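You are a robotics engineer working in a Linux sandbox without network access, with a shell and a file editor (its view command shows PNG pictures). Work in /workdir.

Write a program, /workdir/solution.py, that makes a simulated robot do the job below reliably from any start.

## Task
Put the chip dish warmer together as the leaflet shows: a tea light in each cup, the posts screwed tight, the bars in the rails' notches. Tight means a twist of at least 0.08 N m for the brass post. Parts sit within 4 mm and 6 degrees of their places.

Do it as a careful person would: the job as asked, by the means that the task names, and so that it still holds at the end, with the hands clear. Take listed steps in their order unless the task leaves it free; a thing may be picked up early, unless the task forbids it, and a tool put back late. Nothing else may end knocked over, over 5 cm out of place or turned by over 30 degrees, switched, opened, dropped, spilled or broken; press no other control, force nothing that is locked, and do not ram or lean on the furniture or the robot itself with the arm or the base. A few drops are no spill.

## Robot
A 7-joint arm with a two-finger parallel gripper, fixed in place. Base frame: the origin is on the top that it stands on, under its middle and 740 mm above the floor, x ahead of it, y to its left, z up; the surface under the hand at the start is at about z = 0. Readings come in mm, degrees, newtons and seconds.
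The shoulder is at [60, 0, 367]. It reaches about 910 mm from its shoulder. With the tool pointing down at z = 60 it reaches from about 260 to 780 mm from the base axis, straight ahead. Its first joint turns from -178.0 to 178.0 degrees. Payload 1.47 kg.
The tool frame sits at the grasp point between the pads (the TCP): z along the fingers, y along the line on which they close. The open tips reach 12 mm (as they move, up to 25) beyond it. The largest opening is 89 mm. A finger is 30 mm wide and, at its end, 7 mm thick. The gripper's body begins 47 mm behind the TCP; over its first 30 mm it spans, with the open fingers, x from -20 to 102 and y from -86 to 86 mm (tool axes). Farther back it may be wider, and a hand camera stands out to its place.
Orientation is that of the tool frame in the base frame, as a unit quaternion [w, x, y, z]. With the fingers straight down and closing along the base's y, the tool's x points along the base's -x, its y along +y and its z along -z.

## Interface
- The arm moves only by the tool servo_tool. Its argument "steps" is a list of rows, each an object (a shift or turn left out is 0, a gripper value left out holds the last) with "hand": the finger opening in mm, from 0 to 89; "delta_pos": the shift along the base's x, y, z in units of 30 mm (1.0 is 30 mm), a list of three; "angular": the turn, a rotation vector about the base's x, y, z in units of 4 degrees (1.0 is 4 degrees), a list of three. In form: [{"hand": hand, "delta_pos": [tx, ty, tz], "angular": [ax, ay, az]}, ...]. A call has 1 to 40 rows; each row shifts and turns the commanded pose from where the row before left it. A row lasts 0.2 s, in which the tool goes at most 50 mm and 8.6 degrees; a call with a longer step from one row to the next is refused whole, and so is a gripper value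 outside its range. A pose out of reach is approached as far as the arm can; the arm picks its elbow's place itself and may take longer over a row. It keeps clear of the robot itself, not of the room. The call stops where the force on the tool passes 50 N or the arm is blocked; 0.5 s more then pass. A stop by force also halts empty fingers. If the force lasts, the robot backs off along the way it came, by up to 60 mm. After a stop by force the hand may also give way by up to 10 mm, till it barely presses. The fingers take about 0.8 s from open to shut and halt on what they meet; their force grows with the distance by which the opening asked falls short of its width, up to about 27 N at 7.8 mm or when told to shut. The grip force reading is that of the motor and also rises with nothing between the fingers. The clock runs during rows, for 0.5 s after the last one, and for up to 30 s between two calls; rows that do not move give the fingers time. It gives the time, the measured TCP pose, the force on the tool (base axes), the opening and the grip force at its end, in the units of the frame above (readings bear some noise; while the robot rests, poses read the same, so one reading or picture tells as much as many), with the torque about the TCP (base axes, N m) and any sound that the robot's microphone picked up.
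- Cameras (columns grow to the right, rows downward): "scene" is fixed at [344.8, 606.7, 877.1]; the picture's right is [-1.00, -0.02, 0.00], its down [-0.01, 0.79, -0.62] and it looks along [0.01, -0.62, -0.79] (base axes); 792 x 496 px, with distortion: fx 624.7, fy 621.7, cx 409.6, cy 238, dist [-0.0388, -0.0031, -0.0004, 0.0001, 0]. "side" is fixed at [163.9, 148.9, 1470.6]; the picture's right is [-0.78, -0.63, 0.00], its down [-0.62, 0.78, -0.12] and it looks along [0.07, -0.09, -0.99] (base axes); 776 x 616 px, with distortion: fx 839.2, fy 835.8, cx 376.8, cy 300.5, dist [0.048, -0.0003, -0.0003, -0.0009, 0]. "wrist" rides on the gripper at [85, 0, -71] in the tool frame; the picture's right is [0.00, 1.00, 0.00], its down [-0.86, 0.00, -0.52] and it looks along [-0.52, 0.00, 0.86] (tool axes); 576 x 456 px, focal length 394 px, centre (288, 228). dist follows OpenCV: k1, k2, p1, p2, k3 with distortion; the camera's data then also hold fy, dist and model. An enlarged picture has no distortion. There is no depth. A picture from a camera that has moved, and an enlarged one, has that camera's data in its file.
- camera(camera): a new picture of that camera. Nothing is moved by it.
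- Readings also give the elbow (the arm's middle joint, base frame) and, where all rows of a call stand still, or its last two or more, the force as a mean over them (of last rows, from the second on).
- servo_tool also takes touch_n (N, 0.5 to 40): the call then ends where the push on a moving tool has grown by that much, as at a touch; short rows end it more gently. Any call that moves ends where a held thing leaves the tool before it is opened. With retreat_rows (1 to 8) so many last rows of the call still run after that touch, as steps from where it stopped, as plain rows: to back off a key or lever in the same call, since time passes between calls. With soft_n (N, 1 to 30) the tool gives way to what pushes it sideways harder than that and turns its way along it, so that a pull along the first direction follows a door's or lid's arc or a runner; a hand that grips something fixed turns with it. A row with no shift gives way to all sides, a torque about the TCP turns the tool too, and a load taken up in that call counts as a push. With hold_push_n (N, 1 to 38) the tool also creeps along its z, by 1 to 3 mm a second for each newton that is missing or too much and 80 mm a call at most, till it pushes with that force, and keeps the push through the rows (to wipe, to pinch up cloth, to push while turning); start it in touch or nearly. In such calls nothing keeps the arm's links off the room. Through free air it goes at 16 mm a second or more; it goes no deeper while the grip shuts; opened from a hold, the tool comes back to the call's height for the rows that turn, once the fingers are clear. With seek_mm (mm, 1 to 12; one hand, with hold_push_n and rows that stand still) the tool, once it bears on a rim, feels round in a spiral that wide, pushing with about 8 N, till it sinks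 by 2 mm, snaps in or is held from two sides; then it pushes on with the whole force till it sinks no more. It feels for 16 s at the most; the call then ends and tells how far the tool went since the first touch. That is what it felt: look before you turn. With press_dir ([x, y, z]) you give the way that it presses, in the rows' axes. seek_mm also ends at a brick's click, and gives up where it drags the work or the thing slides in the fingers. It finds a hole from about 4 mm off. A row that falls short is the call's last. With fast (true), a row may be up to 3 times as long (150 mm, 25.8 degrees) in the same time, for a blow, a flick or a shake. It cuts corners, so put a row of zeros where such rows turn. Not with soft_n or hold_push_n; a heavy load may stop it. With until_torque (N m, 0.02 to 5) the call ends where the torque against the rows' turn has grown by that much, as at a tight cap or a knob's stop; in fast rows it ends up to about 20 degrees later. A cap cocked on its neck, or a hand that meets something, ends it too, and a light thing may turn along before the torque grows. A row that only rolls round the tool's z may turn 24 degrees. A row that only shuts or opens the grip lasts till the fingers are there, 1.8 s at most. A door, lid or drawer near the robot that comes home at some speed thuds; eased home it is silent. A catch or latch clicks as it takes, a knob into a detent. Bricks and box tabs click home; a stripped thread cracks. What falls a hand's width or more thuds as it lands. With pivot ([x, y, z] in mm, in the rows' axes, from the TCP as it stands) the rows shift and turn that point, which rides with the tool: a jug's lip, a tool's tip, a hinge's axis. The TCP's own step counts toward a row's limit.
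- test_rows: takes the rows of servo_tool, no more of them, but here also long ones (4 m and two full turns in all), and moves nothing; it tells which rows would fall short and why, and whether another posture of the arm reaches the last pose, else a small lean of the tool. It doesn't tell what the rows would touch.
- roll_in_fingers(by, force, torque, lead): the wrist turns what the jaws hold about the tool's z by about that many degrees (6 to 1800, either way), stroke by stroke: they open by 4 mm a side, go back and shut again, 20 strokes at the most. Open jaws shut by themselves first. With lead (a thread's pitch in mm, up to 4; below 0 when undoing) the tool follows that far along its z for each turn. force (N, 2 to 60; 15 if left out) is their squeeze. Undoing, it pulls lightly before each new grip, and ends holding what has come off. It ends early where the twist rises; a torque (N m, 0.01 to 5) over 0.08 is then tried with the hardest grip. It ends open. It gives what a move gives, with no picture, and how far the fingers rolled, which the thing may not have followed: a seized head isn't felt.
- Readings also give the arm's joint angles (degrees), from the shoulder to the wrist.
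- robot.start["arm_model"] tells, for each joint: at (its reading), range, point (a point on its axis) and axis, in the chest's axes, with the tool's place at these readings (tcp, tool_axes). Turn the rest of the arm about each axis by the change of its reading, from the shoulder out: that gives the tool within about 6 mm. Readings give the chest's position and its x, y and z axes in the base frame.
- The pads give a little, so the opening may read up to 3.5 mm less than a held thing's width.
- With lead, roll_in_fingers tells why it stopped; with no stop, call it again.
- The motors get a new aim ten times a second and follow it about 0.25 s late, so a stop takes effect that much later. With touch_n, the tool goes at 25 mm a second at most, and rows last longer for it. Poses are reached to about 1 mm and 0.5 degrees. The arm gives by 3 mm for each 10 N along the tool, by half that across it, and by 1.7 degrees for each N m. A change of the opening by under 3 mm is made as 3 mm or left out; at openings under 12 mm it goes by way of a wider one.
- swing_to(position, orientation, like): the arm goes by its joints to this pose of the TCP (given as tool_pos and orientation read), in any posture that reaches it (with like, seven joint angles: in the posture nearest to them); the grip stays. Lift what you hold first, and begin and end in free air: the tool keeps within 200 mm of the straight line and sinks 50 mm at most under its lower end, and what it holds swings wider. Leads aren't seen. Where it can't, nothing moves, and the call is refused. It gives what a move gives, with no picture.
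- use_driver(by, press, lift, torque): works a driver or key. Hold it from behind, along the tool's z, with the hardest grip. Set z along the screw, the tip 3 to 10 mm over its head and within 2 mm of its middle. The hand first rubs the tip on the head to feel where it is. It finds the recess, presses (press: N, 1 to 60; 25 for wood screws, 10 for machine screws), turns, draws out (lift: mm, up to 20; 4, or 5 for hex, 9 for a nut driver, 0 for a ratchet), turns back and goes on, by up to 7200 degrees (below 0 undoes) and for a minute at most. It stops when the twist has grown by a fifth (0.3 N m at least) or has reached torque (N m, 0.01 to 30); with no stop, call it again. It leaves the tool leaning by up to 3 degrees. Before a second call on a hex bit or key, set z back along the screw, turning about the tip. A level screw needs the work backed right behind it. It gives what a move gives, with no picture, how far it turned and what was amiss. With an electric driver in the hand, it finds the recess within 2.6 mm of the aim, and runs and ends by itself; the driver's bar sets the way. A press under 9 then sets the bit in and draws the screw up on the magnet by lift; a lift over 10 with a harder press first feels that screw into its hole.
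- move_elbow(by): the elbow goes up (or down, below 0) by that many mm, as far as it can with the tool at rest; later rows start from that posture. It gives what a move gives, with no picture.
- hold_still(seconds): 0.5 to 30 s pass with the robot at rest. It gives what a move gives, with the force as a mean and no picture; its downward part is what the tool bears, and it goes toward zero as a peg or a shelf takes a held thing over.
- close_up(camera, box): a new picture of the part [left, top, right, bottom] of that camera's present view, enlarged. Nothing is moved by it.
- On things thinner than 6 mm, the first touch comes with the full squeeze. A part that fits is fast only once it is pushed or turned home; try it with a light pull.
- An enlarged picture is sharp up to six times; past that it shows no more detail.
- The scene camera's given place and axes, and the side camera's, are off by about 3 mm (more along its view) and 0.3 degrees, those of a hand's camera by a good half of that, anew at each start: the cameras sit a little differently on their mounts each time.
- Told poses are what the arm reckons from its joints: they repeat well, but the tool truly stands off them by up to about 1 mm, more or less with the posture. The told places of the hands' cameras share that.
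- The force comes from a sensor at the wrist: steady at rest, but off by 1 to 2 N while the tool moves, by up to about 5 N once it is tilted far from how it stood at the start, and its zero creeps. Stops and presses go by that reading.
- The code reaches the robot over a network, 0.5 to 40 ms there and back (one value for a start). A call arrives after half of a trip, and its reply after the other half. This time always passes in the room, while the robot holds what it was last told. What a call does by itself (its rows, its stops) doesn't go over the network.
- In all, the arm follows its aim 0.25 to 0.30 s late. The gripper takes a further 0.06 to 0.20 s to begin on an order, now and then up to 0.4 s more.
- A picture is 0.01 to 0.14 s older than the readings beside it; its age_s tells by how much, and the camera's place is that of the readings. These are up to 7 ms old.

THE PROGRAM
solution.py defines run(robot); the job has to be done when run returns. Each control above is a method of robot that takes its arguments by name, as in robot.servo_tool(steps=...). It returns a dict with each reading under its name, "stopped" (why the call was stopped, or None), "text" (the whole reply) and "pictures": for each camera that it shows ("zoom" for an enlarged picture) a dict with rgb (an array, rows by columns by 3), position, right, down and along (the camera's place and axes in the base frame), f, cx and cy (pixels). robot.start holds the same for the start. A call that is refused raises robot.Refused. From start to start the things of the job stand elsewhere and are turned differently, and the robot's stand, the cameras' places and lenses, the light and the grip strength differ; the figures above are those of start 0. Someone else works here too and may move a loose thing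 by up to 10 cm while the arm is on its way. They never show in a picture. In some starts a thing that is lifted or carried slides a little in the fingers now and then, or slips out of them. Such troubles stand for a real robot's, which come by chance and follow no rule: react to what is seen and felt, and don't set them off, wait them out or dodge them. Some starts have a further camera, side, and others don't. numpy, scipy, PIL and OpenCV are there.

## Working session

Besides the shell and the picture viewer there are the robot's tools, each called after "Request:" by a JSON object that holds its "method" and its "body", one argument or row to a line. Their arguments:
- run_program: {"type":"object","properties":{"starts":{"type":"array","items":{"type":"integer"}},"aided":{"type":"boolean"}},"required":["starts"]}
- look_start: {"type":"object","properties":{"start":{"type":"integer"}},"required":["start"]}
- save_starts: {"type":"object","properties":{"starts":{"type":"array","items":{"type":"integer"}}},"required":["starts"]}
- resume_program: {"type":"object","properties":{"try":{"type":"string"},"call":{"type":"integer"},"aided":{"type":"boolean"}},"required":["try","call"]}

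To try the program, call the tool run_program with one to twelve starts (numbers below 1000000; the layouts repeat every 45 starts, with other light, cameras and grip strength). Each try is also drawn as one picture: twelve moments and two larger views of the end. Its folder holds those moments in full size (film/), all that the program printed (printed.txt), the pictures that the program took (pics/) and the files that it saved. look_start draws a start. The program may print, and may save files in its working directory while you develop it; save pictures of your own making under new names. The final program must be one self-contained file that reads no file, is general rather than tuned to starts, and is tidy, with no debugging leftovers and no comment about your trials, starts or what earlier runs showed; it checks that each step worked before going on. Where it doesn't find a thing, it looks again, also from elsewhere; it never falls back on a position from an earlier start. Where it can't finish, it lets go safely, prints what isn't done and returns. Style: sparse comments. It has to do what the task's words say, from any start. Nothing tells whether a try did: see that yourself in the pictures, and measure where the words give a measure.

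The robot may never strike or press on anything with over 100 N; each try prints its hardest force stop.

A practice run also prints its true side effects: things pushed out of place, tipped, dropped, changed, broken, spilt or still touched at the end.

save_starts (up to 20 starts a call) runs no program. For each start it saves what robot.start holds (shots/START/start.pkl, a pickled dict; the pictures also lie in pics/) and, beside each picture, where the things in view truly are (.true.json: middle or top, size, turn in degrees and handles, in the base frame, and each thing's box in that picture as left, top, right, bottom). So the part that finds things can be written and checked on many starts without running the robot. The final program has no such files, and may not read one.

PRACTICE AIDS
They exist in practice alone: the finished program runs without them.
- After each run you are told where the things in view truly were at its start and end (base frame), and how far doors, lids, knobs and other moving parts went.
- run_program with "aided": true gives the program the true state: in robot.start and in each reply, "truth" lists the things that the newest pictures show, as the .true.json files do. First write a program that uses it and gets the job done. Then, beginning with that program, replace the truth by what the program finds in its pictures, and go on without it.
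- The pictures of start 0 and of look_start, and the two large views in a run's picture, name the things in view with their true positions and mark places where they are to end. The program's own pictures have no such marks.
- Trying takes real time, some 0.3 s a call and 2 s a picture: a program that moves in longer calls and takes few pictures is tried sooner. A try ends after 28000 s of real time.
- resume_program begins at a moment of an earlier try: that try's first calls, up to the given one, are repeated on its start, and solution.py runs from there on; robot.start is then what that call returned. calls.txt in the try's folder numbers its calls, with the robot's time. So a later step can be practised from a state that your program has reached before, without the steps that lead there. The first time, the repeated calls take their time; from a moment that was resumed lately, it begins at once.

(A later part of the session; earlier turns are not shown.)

```bash
cd /workdir && cat src/a_geom.py src/b_shapes.py src/c_parts.py
```

```text
"""Puts the chip dish warmer together: cups, tea lights, posts, rails, bars.

Parts are found and measured with the wrist camera by fitting their outlines to the pictures.
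Lengths are in mm and angles in degrees, in the base frame unless said otherwise.
"""
import collections
import contextlib
import copy
import functools
import itertools
import math

import cv2
import numpy as np
from scipy.spatial.transform import Rotation

X, Y, Z = np.eye(3)
TABLE_TOP, BOARD_TOP, PLATE_TOP = 0.0, 10.0, 24.0
SHOULDER = np.array([60.0, 0.0, 367.0])


class Setback(Exception):
    """A step did not work; another go may."""


# ---------------------------------------------------------------- geometry

def first(entry):
    return entry[0]


def unit(v):
    return v / np.maximum(np.linalg.norm(v, axis=-1, keepdims=True), 1e-9)


def wrap(degrees, period=360.0):
    return (degrees + period / 2) % period - period / 2


def turn(axis, degrees=1.0):
    return cv2.Rodrigues(math.radians(degrees) * np.asarray(axis, float))[0]


def turn_vector(R):
    return np.degrees(Rotation.from_matrix(R).as_rotvec())


def angle_between(a, b):
    return math.degrees(math.atan2(np.linalg.norm(np.cross(a, b)), np.dot(a, b)))


def turn_between(a, b):
    return turn(unit(np.cross(a, b)), angle_between(a, b))


def heading(v):
    return math.degrees(math.atan2(v[1], v[0]))


def across(v):
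    return math.hypot(v[0], v[1])


class Pose:
    def __init__(self, p=(0, 0, 0), R=np.eye(3)):
        self.p, self.R = np.array(p, float), np.array(R, float)

    def __mul__(self, other):
        return Pose(self(other.p), self.R @ other.R)

    def __call__(self, points):
        return np.asarray(points, float) @ self.R.T + self.p

    def local(self, points):
        return (np.asarray(points, float) - self.p) @ self.R

    def inv(self):
        return Pose(-self.p @ self.R, self.R.T)

    def shifted(self, by):
        return Pose(self.p + by, self.R)

    def at_height(self, z):
        return Pose((*self.p[:2], z), self.R)

    def turned(self, axis, degrees):
        return Pose(self.p, turn(axis, degrees) @ self.R)

    def near(self, other, mm, degrees):
        return (np.linalg.norm(self.p - other.p) <= mm
                and np.linalg.norm(turn_vector(self.R @ other.R.T)) <= degrees)


def flat(x, y, z, yaw=0.0):
    return Pose((x, y, z), turn(Z, yaw))


def facing(yaw, lean=0.0):
    """The tool pointing down with its camera toward `yaw`; a positive lean raises the camera's side."""
    return turn(Z, yaw) @ turn(X, 180) @ turn(Y, lean)


def yaw_of(R):
    return math.degrees(math.atan2(R[1, 0] + R[0, 1], R[0, 0] - R[1, 1]))


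def tangent(point):
    return unit(np.cross(Z, point - SHOULDER))


def twist_of(tool):
    """How far the camera is turned from pointing away from the robot."""
    return wrap(yaw_of(tool.R) - heading(tool.p - SHOULDER))


# ---------------------------------------------------------------- shapes

def circle(radius, z, x=0.0, y=0.0, n=32):
    a = np.linspace(0, 2 * np.pi, n, endpoint=False)
    return np.stack([x + radius * np.cos(a), y + radius * np.sin(a), np.full(n, float(z))], 1)


def rectangle(x0, x1, y0, y1, z):
    return np.array([(x0, y0, z), (x1, y0, z), (x1, y1, z), (x0, y1, z)], float)


class Box:
    def __init__(self, x0, x1, y0, y1, z0, z1):
        self.low, self.high = np.array([x0, y0, z0], float), np.array([x1, y1, z1], float)
        self.corners = np.vstack([rectangle(x0, x1, y0, y1, z) for z in (z0, z1)])

    def distance(self, points):
        q = np.maximum(self.low - points, points - self.high).T
        x, y, z = np.maximum(q, 0)
        return np.sqrt(x * x + y * y + z * z) + np.minimum(np.maximum(np.maximum(q[0], q[1]), q[2]), 0)

    def skin(self, step):
        axes = [np.linspace(a, b, int((b - a) / step) + 2) for a, b in zip(self.low, self.high)]
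        grid = np.stack(np.meshgrid(*axes), -1).reshape(-1, 3)
        return grid[self.distance(grid) > -1e-6]


class Cylinder:
    def __init__(self, radius, z0, z1, x=0.0, y=0.0, chamfer=0.0, taper=0.0):
        self.radius, self.z0, self.z1, self.x, self.y = radius, z0, z1, x, y
        rings = [(radius, z0), (radius, z1 - taper)] + [(radius - chamfer, z1)] * (taper > 0)
        self.corners = np.vstack([circle(r, z, x, y) for r, z in rings])

    def distance(self, points):
        side = np.hypot(points[..., 0] - self.x, points[..., 1] - self.y) - self.radius
        end = np.maximum(self.z0 - points[..., 2], points[..., 2] - self.z1)
        return np.hypot(np.maximum(side, 0), np.maximum(end, 0)) + np.minimum(np.maximum(side, end), 0)

    def skin(self, step):
        heights = np.linspace(self.z0, self.z1, int((self.z1 - self.z0) / step) + 2)
        n = max(8, int(2 * np.pi * self.radius / step))
        return np.vstack([circle(self.radius, z, self.x, self.y, n) for z in heights])


class Shape:
    """Convex solids, the hulls that make up the coloured outline, and marks that show from above or from under it.
    Of a hollow shape's marks, the later ones show only through the first."""

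    def __init__(self, name, colour, solids, hulls=None, marks=(), under=(), hollow=False):
        self.name, self.colour, self.solids = name, colour, solids
        self.marks, self.under, self.hollow = marks, under, hollow
        self.hulls = [s.corners for s in solids] if hulls is None else hulls
        self.corners = np.vstack([s.corners for s in solids])
        self.radius = np.linalg.norm(self.corners, axis=1).max()
        self.bounds = Box(*np.stack([self.corners.min(0), self.corners.max(0)], 1).ravel())

    def distance(self, points):
        return np.min([s.distance(points) for s in self.solids], axis=0)

    def skin(self):
        return np.vstack([s.skin(7) for s in self.solids])


NOTCHES = (-75.0, -25.0, 25.0, 75.0)
RINGS = (-60.0, 0.0, 60.0)
STUD_X, STUD_Y, STUD_HEIGHT = 108.0, 56.0, 12.0
STUDS = [(i * STUD_X, j * STUD_Y) for i in (1, -1) for j in (-1, 1)]
TEETH = [(-19.2, 19.2), (-69.2, -30.8), (30.8, 69.2), (-98, -80.8), (80.8, 98)]
GAPS = [(-125, -98), (98, 125)] + [(x - 5.8, x + 5.8) for x in NOTCHES]

CUP = Shape("cup", "red", [Cylinder(23, -7, 7)], marks=[circle(20, 5.6), circle(19.9, -3.2)], hollow=True)
LIGHT = Shape("tea light", "pale", [Cylinder(19, -9.5, 9.5)], hulls=[circle(18.9, 9.5)])
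PIN = Cylinder(4.3, 17.5, 32.5, chamfer=1.9, taper=4)
POST = Shape("post", "brass", [Cylinder(10.8, -32.5, 17.5), PIN],
             marks=[circle(10.8, 17.5), PIN.corners], under=[circle(10.8, -32.5), circle(3.3, -32.5)])
RAIL = Shape("rail", "pale", [Box(a, b, -11, 11, -8, 8) for a, b in TEETH] + [Box(-125, 125, -11, 11, -8, 0)],
             hulls=[rectangle(a + 1.3, b - 1.3, -11, 11, 8) for a, b in TEETH]
             + [rectangle(a, b, -11, 11, 0) for a, b in GAPS],
             marks=[circle(5, 0, x) for x in (-STUD_X, STUD_X)])
BAR = Shape("bar", "dark", [Box(-69, 69, -4.9, 4.9, -7.7, 7.7)]
            + [Box(x - 3.9, x + 3.9, -8.9, 8.9, -7.7, 7.7) for x in (-73, 73)])
STUD = Shape("stud", "pale", [Cylinder(2.9, 0, STUD_HEIGHT, chamfer=0.9, taper=1.8)], marks=[circle(2, STUD_HEIGHT)])
PLATE = Shape("plate", "dark",
              [Box(-125, 125, -75, 75, -14, 0)] + [Cylinder(3, 0, STUD_HEIGHT, x, y) for x, y in STUDS],
              hulls=[Box(-125, 125, -75, 75, -11, 0).corners], marks=[STUD.corners + (x, y, 0) for x, y in STUDS])
PLATE_FACE = Shape("plate", "dark", PLATE.solids, hulls=[rectangle(-125.1, 125.1, -75.1, 75.1, -1.2)], marks=PLATE.marks)

# The board and what stands behind it are given in the frame of the plate as it is first seen.
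BOARD = Shape("board", "wood", [Box(-400, 400, -170, 130, -BOARD_TOP, 0)])
LEAFLET = Shape("leaflet", None, [Box(-212, 212, -8, 0, 0, 305)])
LEAFLET_PLACE = Pose((0, -193, -BOARD_TOP), turn(X, 30))
WALL = Shape("wall", None, [Box(-2000, 2000, -500, -400, -50, 1500)])
STAND = Shape("stand", None, [Box(-130, 135, -130, 205, 70, 95), Cylinder(116, 0, 70),
                              Cylinder(64, 95, 110, 60), Cylinder(55, 95, 300, 60)])


def tip_depth(width):
    """How far the finger tips reach beyond the TCP; the fingers swing on 55 mm links."""
    return math.sqrt(55.0 ** 2 - (width / 2 - 9) ** 2) - 30.1


def mirrored(x, y0, y1, z0, z1):
    return [Box(-x, x, y0, y1, z0, z1), Box(-x, x, -y1, -y0, z0, z1)]


@functools.lru_cache(None)
def fingers(width):
    y, tip = width / 2, tip_depth(width)
    return Shape("fingers", None, mirrored(15, y, y + 7.5, tip - 17, tip) + mirrored(15, y, y + 13, tip - 34, tip - 17)
                 + mirrored(17, y, y + 22, tip - 52, tip - 34))


@functools.lru_cache(None)
def hand_skin(width):
    """Points on the hand and the wrist, each with the room that it needs."""
    knuckle = 54 + 0.36 * width
    body = (mirrored(20, 30, knuckle, -78, -38) + mirrored(18, width / 2 + 10, knuckle - 12, -40, -28)
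            + [Box(-20, 20, -50, 50, -77, -47), Box(-38, 38, -50, 50, -150, -77), Box(-65, -20, -18, 18, -135, -77),
               Box(66, 104, -16, 16, -102, -56), Cylinder(55, -300, -150)])
    near, far = fingers(width).skin, np.vstack([s.skin(18) for s in body])
    return np.vstack([near, far]), np.repeat([1.0, 7.0], [len(near), len(far)])


# The open fingers as the wrist camera sees them; they tell how that camera sits on its mount.
OPEN_TIPS = Shape("finger tips", "dark", [Box(-15, 15, -52, 52, -30, 12)], hulls=[
    np.array([(i * x, side * y, z) for x, y, tip in ((13.5, 44.1, 9.95), (14.5, 46.8, 11.3), (14.5, 52.4, 11.3))
              for i in (-1, 1) for z in (-30, tip)]) for side in (-1, 1)])
```

```bash
cd /workdir && cat src/d_vision.py src/e_room.py
```

```text
# ---------------------------------------------------------------- vision

def ramp(value, low, high):
    return np.clip((value - low) / (high - low), 0, 1)


def cross2(a, b):
    return a[..., 0] * b[..., 1] - a[..., 1] * b[..., 0]


def sample(image, uv):
    uv = np.asarray(uv, np.float32)
    return cv2.remap(image, uv[..., 0], uv[..., 1], cv2.INTER_LINEAR, borderMode=cv2.BORDER_REPLICATE)


def stencil(size, outlines):
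    mask = np.zeros(size, np.uint8)
    for uv in outlines:
        hull = cv2.convexHull(np.round(np.clip(uv, -9000, 9000) * 16).astype(np.int32))
        cv2.fillConvexPoly(mask, hull, 1, shift=4)
    return mask


def grown(mask, by):
    return cv2.dilate(mask, cv2.getStructuringElement(cv2.MORPH_ELLIPSE, (2 * by + 1, 2 * by + 1)))


def closed(mask, size):
    return cv2.morphologyEx(mask, cv2.MORPH_CLOSE, np.ones((size, size), np.uint8))


def camera_of(picture):
    axes = np.column_stack([picture[k] for k in ("right", "down", "along")])
    return Pose(picture["position"], Rotation.from_matrix(axes).as_matrix())


def neutral(a, b):
    return ramp(a, 0.15, 0.08) * ramp(b - a, 0.22, 0.14)


def brass(light, a, b):
    """Yellow, and the highlights that it encloses."""
    yellow = ramp(b - 0.3 * a, 0.42, 0.65)
    return closed(np.maximum(yellow, closed(yellow, 25) * ramp(light + b - a, 5.2, 5.35)), 5)


# Each takes a pixel's log brightness, log red/green and log green/blue, and gives 0 to 1.
COLOURS = {
    "red": lambda light, a, b: ramp(a - b, 0.05, 0.25) * ramp(a, 0.15, 0.3),
    "brass": brass,
    "pale": lambda light, a, b: neutral(a, b) * ramp(light, 4.1, 4.5),
    "dark": lambda light, a, b: np.maximum(neutral(a, b) * ramp(light, 5.2, 4.9),
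                                           ramp(light + 1.5 * b, 4.25, 3.95) * ramp(a, -0.12, -0.04)),
    "wood": lambda light, a, b: ramp(a, 0.05, 0.15) * ramp(b, 0.08, 0.2),
}


class View:
    """One picture with its camera; `open` marks the pixels that nothing known hides."""

    def __init__(self, picture, camera, cast=(0.08, 0.11)):
        self.camera = camera
        self.focal = np.array([picture["f"], picture.get("fy", picture["f"])], float)
        self.centre = np.array([picture["cx"], picture["cy"]], float) - 0.5
        self.dist = picture.get("dist")
        self.rgb = cv2.GaussianBlur(picture["rgb"].astype(np.float32), (0, 0), 0.8)
        logs = np.log(self.rgb + 6)
        self.tone = np.dstack([logs.mean(2), logs[..., 0] - logs[..., 1] - cast[0],
                               logs[..., 1] - logs[..., 2] - cast[1]]).astype(np.float32)
        self.open = np.zeros(logs.shape[:2], np.float32)
        self.open[2:-2, 2:-2] = 1
        self.colours = {}

    def project(self, points):
        c = self.camera.local(points)
        xy = c[..., :2] / np.maximum(c[..., 2:], 5.0)
        if self.dist is not None:
            r2 = np.minimum((xy ** 2).sum(-1, keepdims=True), 1.5)
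            xy = xy * (1 + r2 * (self.dist[0] + r2 * self.dist[1]))
        return xy * self.focal + self.centre

    def without(self, placed, margin=2):
        """The same view with these (shape, pose) pairs blanked out."""
        outlines = []
        for shape, pose in placed:
            for solid in shape.solids:
                points = pose(solid.corners)
                if self.camera.local(points)[:, 2].min() < 20:
                    points = pose(solid.skin(max(10, shape.radius / 15)))
                    points = points[self.camera.local(points)[:, 2] > 20]
                if len(points):
                    outlines.append(self.project(points))
        view = copy.copy(self)
        view.open = self.open * (1 - grown(stencil(self.open.shape, outlines), margin))
        return view

    def sees(self, points):
        return sample(self.open, self.project(points)[None])[0] > 0.99

    def colour(self, name):
        if name not in self.colours:
            self.colours[name] = COLOURS[name](*np.moveaxis(self.tone, 2, 0)).astype(np.float32)
        return self.colours[name]

    def at_height(self, point, z):
        """The point at height z that shows in the same place."""
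        ray = point - self.camera.p
        return self.camera.p + ray * (z - self.camera.p[2]) / ray[2]


def outside(points, loop):
    return (cross2(np.roll(loop, -1, 0) - loop, points[:, None] - loop) < 0).any(1)


def outline(shape, pose, view):
    """Points on the visible edges, their outward normals in the picture and which lie on the silhouette."""
    eye = pose.local(view.camera.p)[2]
    marks = [m for m in shape.marks if eye > m[0, 2]] + [m for m in shape.under if eye < m[0, 2]]
    loops = []
    for corners in shape.hulls + marks:
        points = pose(corners)
        uv = view.project(points)
        order = cv2.convexHull(uv.astype(np.float32), returnPoints=False).ravel()
        loops.append((points[order], uv[order]))
    found = []
    for i, (points, uv) in enumerate(loops):
        side = np.roll(uv, -1, 0) - uv
        along = np.roll(points, -1, 0) - points
        ends = np.concatenate([[0], np.cumsum(np.linalg.norm(along, axis=1))])
        step = np.clip(ends[-1] / 70, 0.8, 3)
        at = np.arange(step / 2, max(ends[-1], step), step)
        k = np.minimum(np.searchsorted(ends, at, side="right"), len(points)) - 1
        spots = points[k] + unit(along[k]) * (at - ends[k])[:, None]
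        normals = unit(side[k])[:, ::-1] * [1, -1]
        keep = view.sees(spots)
        if i < len(shape.hulls):
            beyond = view.project(spots) + normals
            low, high = beyond.min(0), beyond.max(0)
            for j, (_, other) in enumerate(loops[:len(shape.hulls)]):
                if j != i and (other.min(0) < high).all() and (other.max(0) > low).all():
                    keep &= outside(beyond, other)
        elif shape.hollow and i > len(shape.hulls):
            keep &= ~outside(view.project(spots) + 2 * normals, loops[len(shape.hulls)][1])
        found.append((spots[keep], normals[keep], np.full(keep.sum(), i < len(shape.hulls))))
    return [np.concatenate(column) for column in zip(*found)]


def edge_offsets(shape, pose, view, reach):
    """For each outline point: how it moves with the pose, how far off the picture's edge is, and its strength."""
    spots, normals, outer = outline(shape, pose, view)
    if len(spots) == 0:
        return np.zeros((0, 6)), np.zeros(0), np.zeros(0)
    c = view.camera.local(spots)
    scale = view.focal[0] / c[:, 2]
    span = int(np.clip(2 * reach * np.median(scale), 3, 40))
    steps = np.arange(-span - 3, span + 4)
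    uv = view.project(spots)[:, None] + normals[:, None] * steps[:, None]
    tone, member, rgb = (sample(image, uv) for image in (view.tone, view.colour(shape.colour), view.rgb))
    jump = np.linalg.norm((tone[:, 4:-2] - tone[:, 2:-4]) * [1.0, 2.0, 1.5], axis=2)
    leaving = np.clip(member[:, :-6] + member[:, 1:-5] - member[:, 5:-1] - member[:, 6:], 0, 2) / 2
    strength = jump / (jump + 0.2) * np.where(outer[:, None], 0.3 + 0.7 * leaving, 0.6)
    strength *= sample(view.open, uv[:, 3:-3])
    steps = steps[3:-3]
    width = np.maximum(reach * scale, 1.2)[:, None]
    k = np.clip((strength * np.exp(-0.5 * (steps / width) ** 2)).argmax(1), 1, len(steps) - 2)
    rows = np.arange(len(k))
    weight = strength[rows, k]
    slope = np.linalg.norm(rgb[:, 4:-2] - rgb[:, 2:-4], axis=2)
    k = np.clip(k + np.argmax([slope[rows, k + d] for d in (-1, 0, 1)], axis=0) - 1, 1, len(steps) - 2)
    before, peak, after = (slope[rows, k + d] for d in (-1, 0, 1))
    fine = np.clip((after - before) / np.maximum(2 * (2 * peak - before - after), 1e-6), -0.5, 0.5)
    push = np.column_stack([normals, -(normals * c[:, :2]).sum(1) / c[:, 2]]) @ view.camera.R.T
    return np.hstack([push, np.radians(np.cross(spots - pose.p, push))]), (steps[k] + fine) / scale, weight


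def fit(shape, start, views, slack, frame=np.eye(3), reach=4.0):
    """Pulls the shape's outline onto the edges in the views. `slack` says how far the pose may stray
    from `start` along and about the axes of `frame`. Returns a score from 0 to 1 and the pose."""
    axes = np.kron(np.eye(2), frame)
    prior = axes @ np.diag(1 / np.array(slack, float) ** 2) @ axes.T
    pose = start
    for width in np.geomspace(reach, 0.5, 7):
        J, offset, strength = map(np.concatenate, zip(*[edge_offsets(shape, pose, v, width) for v in views]))
        if len(offset) < 12:
            return 0.0, start
        strayed = np.concatenate([pose.p - start.p, turn_vector(pose.R @ start.R.T)])
        step = np.zeros(6)
        for spread in (width, width / 2, width / 3):
            weight = strength / (1 + ((offset - J @ step) / max(spread, 0.35)) ** 2) ** 2 / max(width, 1.0) ** 2
            step = np.linalg.solve(J.T * weight @ J + prior, J.T * weight @ offset - prior @ strayed)
        pose = Pose(pose.p + step[:3], turn(step[3:]) @ pose.R)
    return float(np.mean(strength * np.exp(-0.5 * ((offset - J @ step) / 0.7) ** 2))), pose


def best_fit(shape, starts, views, slack, **options):
    return max((fit(shape, start, views, slack, **options) for start in starts), key=lambda found: found[0])


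def filled(shape, pose, views):
    """The share of the silhouette that has the shape's colour, and the largest share of it in one view."""
    hits = seen = share = 0.0
    for view in views:
        outlines = [view.project(pose(h)) for h in shape.hulls]
        area = stencil(view.open.shape, outlines) * view.open
        hits, seen = hits + (area * view.colour(shape.colour)).sum(), seen + area.sum()
        share = max(share, view.sees(pose(shape.skin)).mean())
    return hits / max(seen, 1.0), share


def blotches(view, colour, footprint, yaws, frame, extent, count, around=None):
    """Level poses in `frame` at which a patch of this colour has the footprint's outline."""
    cell = 2.0
    u, v = np.meshgrid(np.arange(*extent[:2], cell), np.arange(*extent[2:], cell))
    uv = view.project(frame(np.dstack([u, v, 0 * u])))
    known = sample(view.open, uv)
    if known.sum() < 100:
        return []
    left, top, width, height = cv2.boundingRect((known > 0).astype(np.uint8))
    u, v, uv, known = (a[top:top + height, left:left + width] for a in (u, v, uv, known))
    inner = sample(view.colour(colour), uv)
    outer = 1 - inner if around is None else sample(view.colour(around), uv)
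    inner, outer = (a * known + 0.5 * (1 - known) for a in (inner, outer))
    half = int(max(np.linalg.norm(f[:, :2], axis=1).max() for f in footprint) / cell) + 9
    best, best_yaw = np.zeros_like(inner), np.zeros_like(inner)
    for yaw in yaws:
        inside = stencil((2 * half + 1,) * 2, [flat(0, 0, 0, yaw)(f)[:, :2] / cell + half for f in footprint])
        rim = grown(inside, 7) - grown(inside, 3)
        means = [cv2.filter2D(image - 0.5, -1, (k / k.sum()).astype(np.float32), borderType=cv2.BORDER_CONSTANT) + 0.5
                 for image, k in ((inner, inside), (outer, rim))]
        score = means[0] * means[1]
        best_yaw[score > best] = yaw
        best = np.maximum(best, score)
    found = []
    while len(found) < count and best.max() > 0.3:
        k = np.unravel_index(best.argmax(), best.shape)
        spot = flat(u[k], v[k], 0, best_yaw[k])
        found.append(frame * spot)
        cv2.circle(best, (int(k[1]), int(k[0])), 6, 0, -1)
        best *= 1 - grown(stencil(best.shape, [(spot(f)[:, :2] - (u[0, 0], v[0, 0])) / cell for f in footprint]), 3)
    return found


# ---------------------------------------------------------------- the room

class Thing:
    """A part; `seat` is its pose on the plate once it is installed."""

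    def __init__(self, shape, pose):
        self.shape, self.pose, self.seat = shape, pose, None


class Room:
    def __init__(self, plate):
        self.plate = Thing(PLATE, plate)
        self.board = Pose((*plate.p[:2], BOARD_TOP), plate.R)
        self.things, self.failed_grasps = [], []

    def move_plate(self, pose):
        self.plate.pose = pose
        for thing in self.things:
            if thing.seat:
                thing.pose = pose * thing.seat

    def loose(self, shape):
        return [t for t in self.things if t.shape is shape and not t.seat]

    def placed(self, skip=()):
        return [(t.shape, t.pose) for t in [self.plate] + self.things if t not in skip]

    def fixtures(self):
        return [(STAND, Pose()), (LEAFLET, self.board * LEAFLET_PLACE), (WALL, self.board)]

    def support(self, point):
        for shape, pose in ((PLATE, self.plate.pose), (BOARD, self.board)):
            if shape.solids[0].distance(pose.local(point) * [1, 1, 0] - Z) < 0:
                return pose.p[2]
        return TABLE_TOP

    def distance(self, points, skip=(), ground=True):
        """From each point to the nearest obstacle, up to 40 mm."""
        free = np.minimum(points[:, 2] - TABLE_TOP if ground else 40, np.full(len(points), 40.0))
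        span = Box(*np.stack([points.min(0), points.max(0)], 1).ravel())
        obstacles = self.placed(skip) + self.fixtures() + [(BOARD, self.board)] * ground
        for gap, (shape, pose) in zip(span.distance(np.array([pose.p for _, pose in obstacles])), obstacles):
            if gap < shape.radius + 40:
                local = pose.local(points)
                close = shape.bounds.distance(local) < free
                if close.any():
                    free[close] = np.minimum(free[close], shape.distance(local[close]))
        return free

    def clearance(self, tools, width, skip=()):
        """The least spare room round the hand at these poses."""
        skin, needed = hand_skin(round(width))
        return (self.distance(np.vstack([t(skin) for t in tools]), skip) - np.tile(needed, len(tools))).min()


def wrist_of(tool):
    return tool((0, 0, -246)) - SHOULDER


def strain(tool):
    """How awkward a pose is for the arm; infinite where it is out of reach."""
    wrist = wrist_of(tool)
    radius, span, twist = across(wrist), np.linalg.norm(wrist), abs(twist_of(tool))
    if radius < 197 or span > 710 or twist > 140 or tool.R[2, 2] > -0.3:
        return math.inf
    return (max(0, 255 - radius) / 30) ** 2 + (max(0, span - 600) / 40) ** 2 + (twist / 75) ** 2


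def arcs(start, goal, height, bulge=0):
    """Paths that go round the robot from start to goal, not under `height` and `bulge` farther out."""
    a, b = start.p - SHOULDER, goal.p - SHOULDER
    sweep = wrap(heading(b) - heading(a))
    spin = sweep + twist_of(goal) - twist_of(start)
    tilt = turn_vector(turn(Z, -spin) @ goal.R @ start.R.T)
    length = math.hypot(math.radians(sweep) * (max(across(a), across(b)) + bulge), across(b) - across(a))
    n = int(max(length / 47, math.hypot(spin, np.linalg.norm(tilt)) / 8)) + 1
    poses = []
    for t in np.linspace(0, 1, n + 1):
        p = turn(Z, heading(a) + t * sweep) @ X * (across(a) + t * (across(b) - across(a)) + bulge) + SHOULDER
        p[2] = max(height, start.p[2] + t * (goal.p[2] - start.p[2]))
        poses.append(Pose(p, turn(Z, t * spin) @ turn(tilt, t) @ start.R))
    top = poses[0].p[2]
    vias = [start.at_height(top)] + [poses[0].at_height(min(top, start.p[2] + bulge / 2))] * (bulge > 0)
    return [[via] + poses + [goal.at_height(poses[-1].p[2]), goal] for via in vias]


def in_steps(start, path, mm, degrees=8.4):
    poses = []
    for a, b in zip([start] + path, path):
        shift, spin = b.p - a.p, turn_vector(b.R @ a.R.T)
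        n = math.ceil(max(np.linalg.norm(shift) / mm, np.linalg.norm(spin) / degrees) - 1e-3)
        poses += [Pose(a.p + shift * k / n, turn(spin, k / n) @ a.R) for k in range(1, n + 1)]
    return poses
```

```bash
cd /workdir && cat src/f_arm.py src/g_find.py
```

```text
# ---------------------------------------------------------------- the arm

MAST = np.array([-100.0, 172.0])
JOINT_ROOM = np.array([25, 18, 25, 0, 25, 45, 18])


class Linkage:
    """The arm's joints. They follow the tool with the least motion, so that postures can be foreseen.
    All methods work on many postures at once."""

    def __init__(self, start):
        model, chest = start["arm_model"], np.array(start["chest position"])
        self.zero, (self.low, self.high) = np.array(model["at"]), np.transpose(model["range"])
        self.axes, self.points = np.array(model["axis"]), model["point"] + chest
        self.tool = Pose(model["tcp"] + chest, np.transpose(model["tool_axes"]))

    def place(self, joints):
        """The joints' axes and points on them, and the tool's position and axes."""
        R, p = np.tile(np.eye(3), (len(joints), 1, 1)), np.zeros((len(joints), 3))
        axes, points = [], []
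        for axis, point, angles in zip(self.axes, self.points, np.radians(joints - self.zero).T):
            axes.append(R @ axis)
            points.append(R @ point + p)
            R = R @ Rotation.from_rotvec(angles[:, None] * axis).as_matrix()
            p = points[-1] - R @ point
        return np.stack(axes, 1), np.stack(points, 1), R @ self.tool.p + p, R @ self.tool.R

    def toward(self, joints, pose, rounds=2):
        for _ in range(rounds):
            axes, points, p, R = self.place(joints)
            J = np.concatenate([np.cross(axes, p[:, None] - points) / 300, axes], 2)
            error = np.hstack([(pose.p - p) / 300, Rotation.from_matrix(pose.R @ R.transpose(0, 2, 1)).as_rotvec()])
            step = J @ np.linalg.solve(J.transpose(0, 2, 1) @ J + 1e-3 * np.eye(6), error[..., None])
            joints = joints + np.degrees(step[..., 0])
        return joints

    def unease(self, joints):
        """Grows near a joint's limit, near the camera's mast, and where four joints line up and the tool wanders."""
        points = self.place(joints)[1]
        links = np.concatenate([points[:, 2:4], (points[:, [1, 3]] + points[:, [2, 4]]) / 2], 1)
        lacks = [(JOINT_ROOM - np.minimum(joints - self.low, self.high - joints)) / 8,
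                 (110 - np.linalg.norm(links[..., :2] - MAST, axis=2).min(1)) / 25,
                 (32 - np.abs(joints[:, [1, 5]]).max(1)) / 8]
        return (np.maximum(np.column_stack(lacks), 0) ** 2).sum(1)

    def forecast(self, joints, start, path, rolling):
        """The worst unease on the way. To roll by the last joint alone, the elbow has to end low at the side."""
        worst = np.zeros(len(joints))
        for pose in in_steps(start, path, 30, 6) or [start]:
            joints = self.toward(joints, pose)
            worst = np.maximum(worst, self.unease(joints))
        return worst + rolling * (np.maximum(self.place(joints)[1][:, 3, 2] - 510, 0) / 20) ** 2

    def postures(self, pose):
        """Postures with the elbow all round for a pose with the tool straight down."""
        way = heading(pose.p - SHOULDER)
        joints = self.toward(np.array([[way + a, -35 - abs(a) / 4, -0.8 * a, 143, -0.6 * a, 65, 0.3 * a]
                                       for a in range(-150, 151, 15)]), pose, 10)
        return wrap(np.vstack([joints, joints * [1, -1, 1, 1, 1, 1, 1] + [180, 0, 180, 0, 0, 0, 0]]))


class Arm:
    """Keeps the measured pose (`tool`) and the commanded one (`aim`), from which rows count."""

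    def __init__(self, robot):
        self.robot, self.linkage = robot, Linkage(robot.start)
        self.note(robot.start)
        self.aim = self.tool
        self.mount = self.tool.inv() * camera_of(robot.start["pictures"]["wrist"])

    def note(self, reply):
        w, x, y, z = reply["orientation"]
        self.tool = Pose(reply["tool_pos"], Rotation.from_quat([x, y, z, w]).as_matrix())
        self.width, self.joints = reply["gripper_width"], np.array(reply["joint angles"])
        self.force, self.torque = np.array(reply["wrist_force"]), np.array(reply["wrist_torque"])
        self.reply = reply

    def rows(self, poses):
        return [{"delta_pos": list((b.p - a.p) / 30), "angular": list(turn_vector(b.R @ a.R.T) / 4)}
                for a, b in zip([self.aim] + poses, poses)]

    def follow(self, path, step=49.0, degrees=8.4, hand=None, wait=0, rest=0, **options):
        """Runs through the poses, with still rows before and after; returns why it stopped short, or None."""
        poses = [self.aim] * wait + (in_steps(self.aim, path, step, degrees) or [self.aim])
        poses += poses[-1:] * rest
        for k in range(0, len(poses), 40):
            part = poses[k:k + 40]
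            rows = self.rows(part)
            if hand is not None:
                rows[0]["hand"] = float(hand)
            self.note(self.robot.servo_tool(steps=rows, **options))
            stopped = self.reply["stopped"] or next((key for key in self.reply if "out of reach" in key), None)
            if stopped and "row's line" in stopped:
                way = unit(part[-1].p - self.aim.p)
                self.aim = Pose(part[-1].p + way * (way @ (self.tool.p - part[-1].p)), part[-1].R)
            else:
                self.aim = self.tool if stopped else part[-1]
            if stopped:
                return stopped
        return None

    def move(self, path, **options):
        stopped = self.follow(path, **options)
        if stopped:
            raise Setback(stopped)

    def roll(self, by, at, per_row, **options):
        """Goes to a point close by and rolls there about the tool's axis."""
        start, angles = Pose(at, self.aim.R), np.linspace(0, by, math.ceil(abs(by) / per_row) + 1)
        return self.follow([start * flat(0, 0, 0, angle) for angle in angles], degrees=per_row, **options)

    def align(self, goal, tolerance=0.4):
        """Corrects the aim till the tool is measured to be right over the goal."""
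        for _ in range(3):
            error = (goal.p - self.tool.p) * [1, 1, 0]
            if not self.tool.near(Pose(self.tool.p + error, goal.R), tolerance, tolerance):
                self.move([Pose(self.aim.p + error, goal.R @ self.tool.R.T @ self.aim.R)])

    def call(self, control, **arguments):
        """A control that moves the arm by itself; False if it is refused."""
        try:
            self.note(getattr(self.robot, control)(**arguments))
        except self.robot.Refused:
            return False
        self.aim = self.tool
        return True

    def settle(self):
        """In free air: makes sure that the tool is at the aim."""
        if not self.tool.near(self.aim, 2, 1.2):
            goal, self.aim = self.aim, self.tool
            self.move([goal], rest=2)

    def swing(self, goal, like):
        x, y, z, w = Rotation.from_matrix(goal.R).as_quat()
        return self.call("swing_to", position=list(goal.p), orientation=[w, x, y, z], like=list(like))

    def picture(self):
        return self.robot.camera(camera="wrist")["pictures"]["wrist"], self.tool, self.width

    def view(self, picture, tool, width):
        return View(picture, tool * self.mount).without([(fingers(round(width)), tool), (STAND, Pose())])

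    def calibrate(self, pictures):
        """Corrects the camera's place from pictures of the open fingers."""
        views = [View(picture, self.mount) for picture, _, _ in pictures]
        unused = Shape("", None, mirrored(15, 50, 70, -40, -3) + [Box(5, 15, -60, 60, -40, -22)])
        views = [view.without([(unused, Pose())], 0) for view in views]
        starts = [Pose(p) for p in itertools.product((-1.5, 1.5), repeat=3)]
        score, seen = best_fit(OPEN_TIPS, starts, views, (3, 3, 3, 0.01, 0.01, 0.01), reach=2.5)
        if score > 0.2:
            self.mount = self.mount.shifted(-seen.p)


# ---------------------------------------------------------------- finding things

def find_plate(view, near=None):
    """Rough poses of the plate, with its y axis toward the robot."""
    frame, reach = (near, 260) if near else (flat(300, 0, PLATE_TOP), 600)
    found = blotches(view.without([(STAND, Pose())]), "dark", PLATE.hulls, range(0, 180, 3), frame,
                     (-reach, reach, -reach, reach), 3, around="wood")
    return [p if p.local(SHOULDER)[1] > 0 else p.turned(Z, 180) for p in found]


FOOTPRINTS = {CUP: ([circle(22, 0)], [0]), LIGHT: ([circle(18, 0)], [0]),
              POST: ([rectangle(-24, 24, -10, 10, 0)], range(0, 180, 15)),
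              RAIL: ([rectangle(-124, 124, -10, 10, 0)], range(0, 180, 3)),
              BAR: ([rectangle(-76, 76, -6, 6, 0)], range(0, 180, 4))}
ATTITUDES = {CUP: [np.eye(3)], LIGHT: [np.eye(3)], POST: [turn(Y, 90), turn(Y, -90), np.eye(3)],
             RAIL: [np.eye(3)], BAR: [np.eye(3), turn(X, 90)]}
SHOWING = {LIGHT: 9.5 * Z, POST: -7.5 * Z, RAIL: 5 * Z}
COUNTS = {RAIL: 2, BAR: 4, CUP: 3, POST: 4, LIGHT: 3}


LEVEL, TILTED, FREE = (8, 8, 0.5, 0.1, 0.1, 8), (8, 8, 1.5, 4, 4, 8), (3, 3, 3, 6, 6, 6)


def resting_poses(shape, spot, view, room):
    """The ways in which the shape may rest so as to show at this spot, each with its slack."""
    middle = SHOWING.get(shape, np.zeros(3))
    local = room.board.local(spot.p) * [1, 1, 0]
    gaps = np.concatenate([local - BOARD.bounds.high, BOARD.bounds.low - local])[[0, 1, 3, 4]]
    outward = room.board.R @ (X, Y, -X, -Y)[gaps.argmax()]
    rests = [(np.eye(3), room.support(spot.p), LEVEL)]
    if abs(gaps.max()) < 32:
        rests = [(np.eye(3), BOARD_TOP, LEVEL), (np.eye(3), TABLE_TOP, LEVEL),
                 (turn(np.cross(Z, outward), 23), BOARD_TOP - 3, TILTED)]
    poses = []
    for attitude, (tilt, ground, slack) in itertools.product(ATTITUDES[shape], rests):
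        R = tilt @ spot.R @ attitude
        height = ground - (shape.corners @ attitude[2]).min() + (R @ middle)[2]
        if shape is BAR and R[:, 2] @ outward < -0.5:  # it has tipped off the board, top first
            R = R @ turn(X, 180)
        poses.append((Pose(view.at_height(spot.p, height) - R @ middle, R), slack))
    return poses


def spot_of(shape, pose):
    """The inverse of `resting_poses`: where the shape shows, with its length along x."""
    length = pose.R[:, 2 if shape is POST else 0]
    return Pose(pose(SHOWING.get(shape, np.zeros(3))), turn(Z, heading(length)))


def likelihood(shape, pose, slack, room):
    """Less than 1 for a pose that isn't level, floats or sinks in."""
    points = pose(shape.skin)
    foot, over_board = points[:, 2].min(), BOARD.distance(room.board.local(points)).min()
    level = max(abs(foot - room.support(spot_of(shape, pose).p)), -over_board)
    tilted = (abs(foot - TABLE_TOP) + abs(over_board)) / 2
    share, misfit = {LEVEL: (1.0, level), TILTED: (0.95, tilted), FREE: (0.88, min(level, tilted))}[slack]
    return share - np.clip(0.04 * (misfit - 1), 0, 0.2)


def fit_resting(shape, starts, views, room):
    """The likeliest fit from these starts."""
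    def attempt(start, slack, reach=4.0):
        score, pose = fit(shape, start, views, slack, reach=reach)
        return score * likelihood(shape, pose, slack, room), pose, slack

    best = max((attempt(*start) for start in starts), key=first)
    if shape in (BAR, RAIL, POST):
        length = best[1].R[:, 2 if shape is POST else 0] * shape.radius
        best = max([best] + [attempt(best[1].shifted(k * length), best[2]) for k in (-0.3, -0.15, 0.15, 0.3)], key=first)
    return max(best, attempt(best[1], FREE, 2.0), key=first)[:2]


def coloured(shape, score, fill):
    """A clear outline makes up for colour lost to highlights. The rails may mirror the dark hand."""
    return fill > (0.25 if shape is RAIL or score > 0.4 else 0.55)


def plausible(shape, score, pose, views):
    fill, share = filled(shape, pose, views)
    foot = pose(shape.corners)[:, 2].min()
    clear = score > (0.34 if shape in (BAR, RAIL) else 0.2)
    return clear and coloured(shape, score, fill) and share > 0.4 and foot > -7


def detect(shape, views, room, count, extent=(-540, 540, -230, 340)):
    """Up to so many things of this shape in the views, the clearest first."""
    footprint, yaws = FOOTPRINTS[shape]
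    frame = room.board.shifted((19 if shape is LIGHT else 10) * Z)
    spots, fits = [], []
    for view in views:
        for spot in blotches(view, shape.colour, footprint, yaws, frame, extent, count + 1):
            if any(np.linalg.norm(spot.p - done) < 10 for done in spots):
                continue
            useful = [v for v in views if v is view or v.sees(spot(np.vstack(footprint))).any()]
            score, pose = fit_resting(shape, resting_poses(shape, spot, view, room), useful, room)
            if plausible(shape, score, pose, useful):
                fits.append((score, pose, useful))
                spots.append(spot.p)
    found = []
    for score, pose, useful in sorted(fits, key=lambda f: -f[0]):
        if plausible(shape, score, pose, [v.without([(shape, p) for p in found]) for v in useful]):
            found.append(pose)
    return [Thing(shape, pose) for pose in found[:count]]
```

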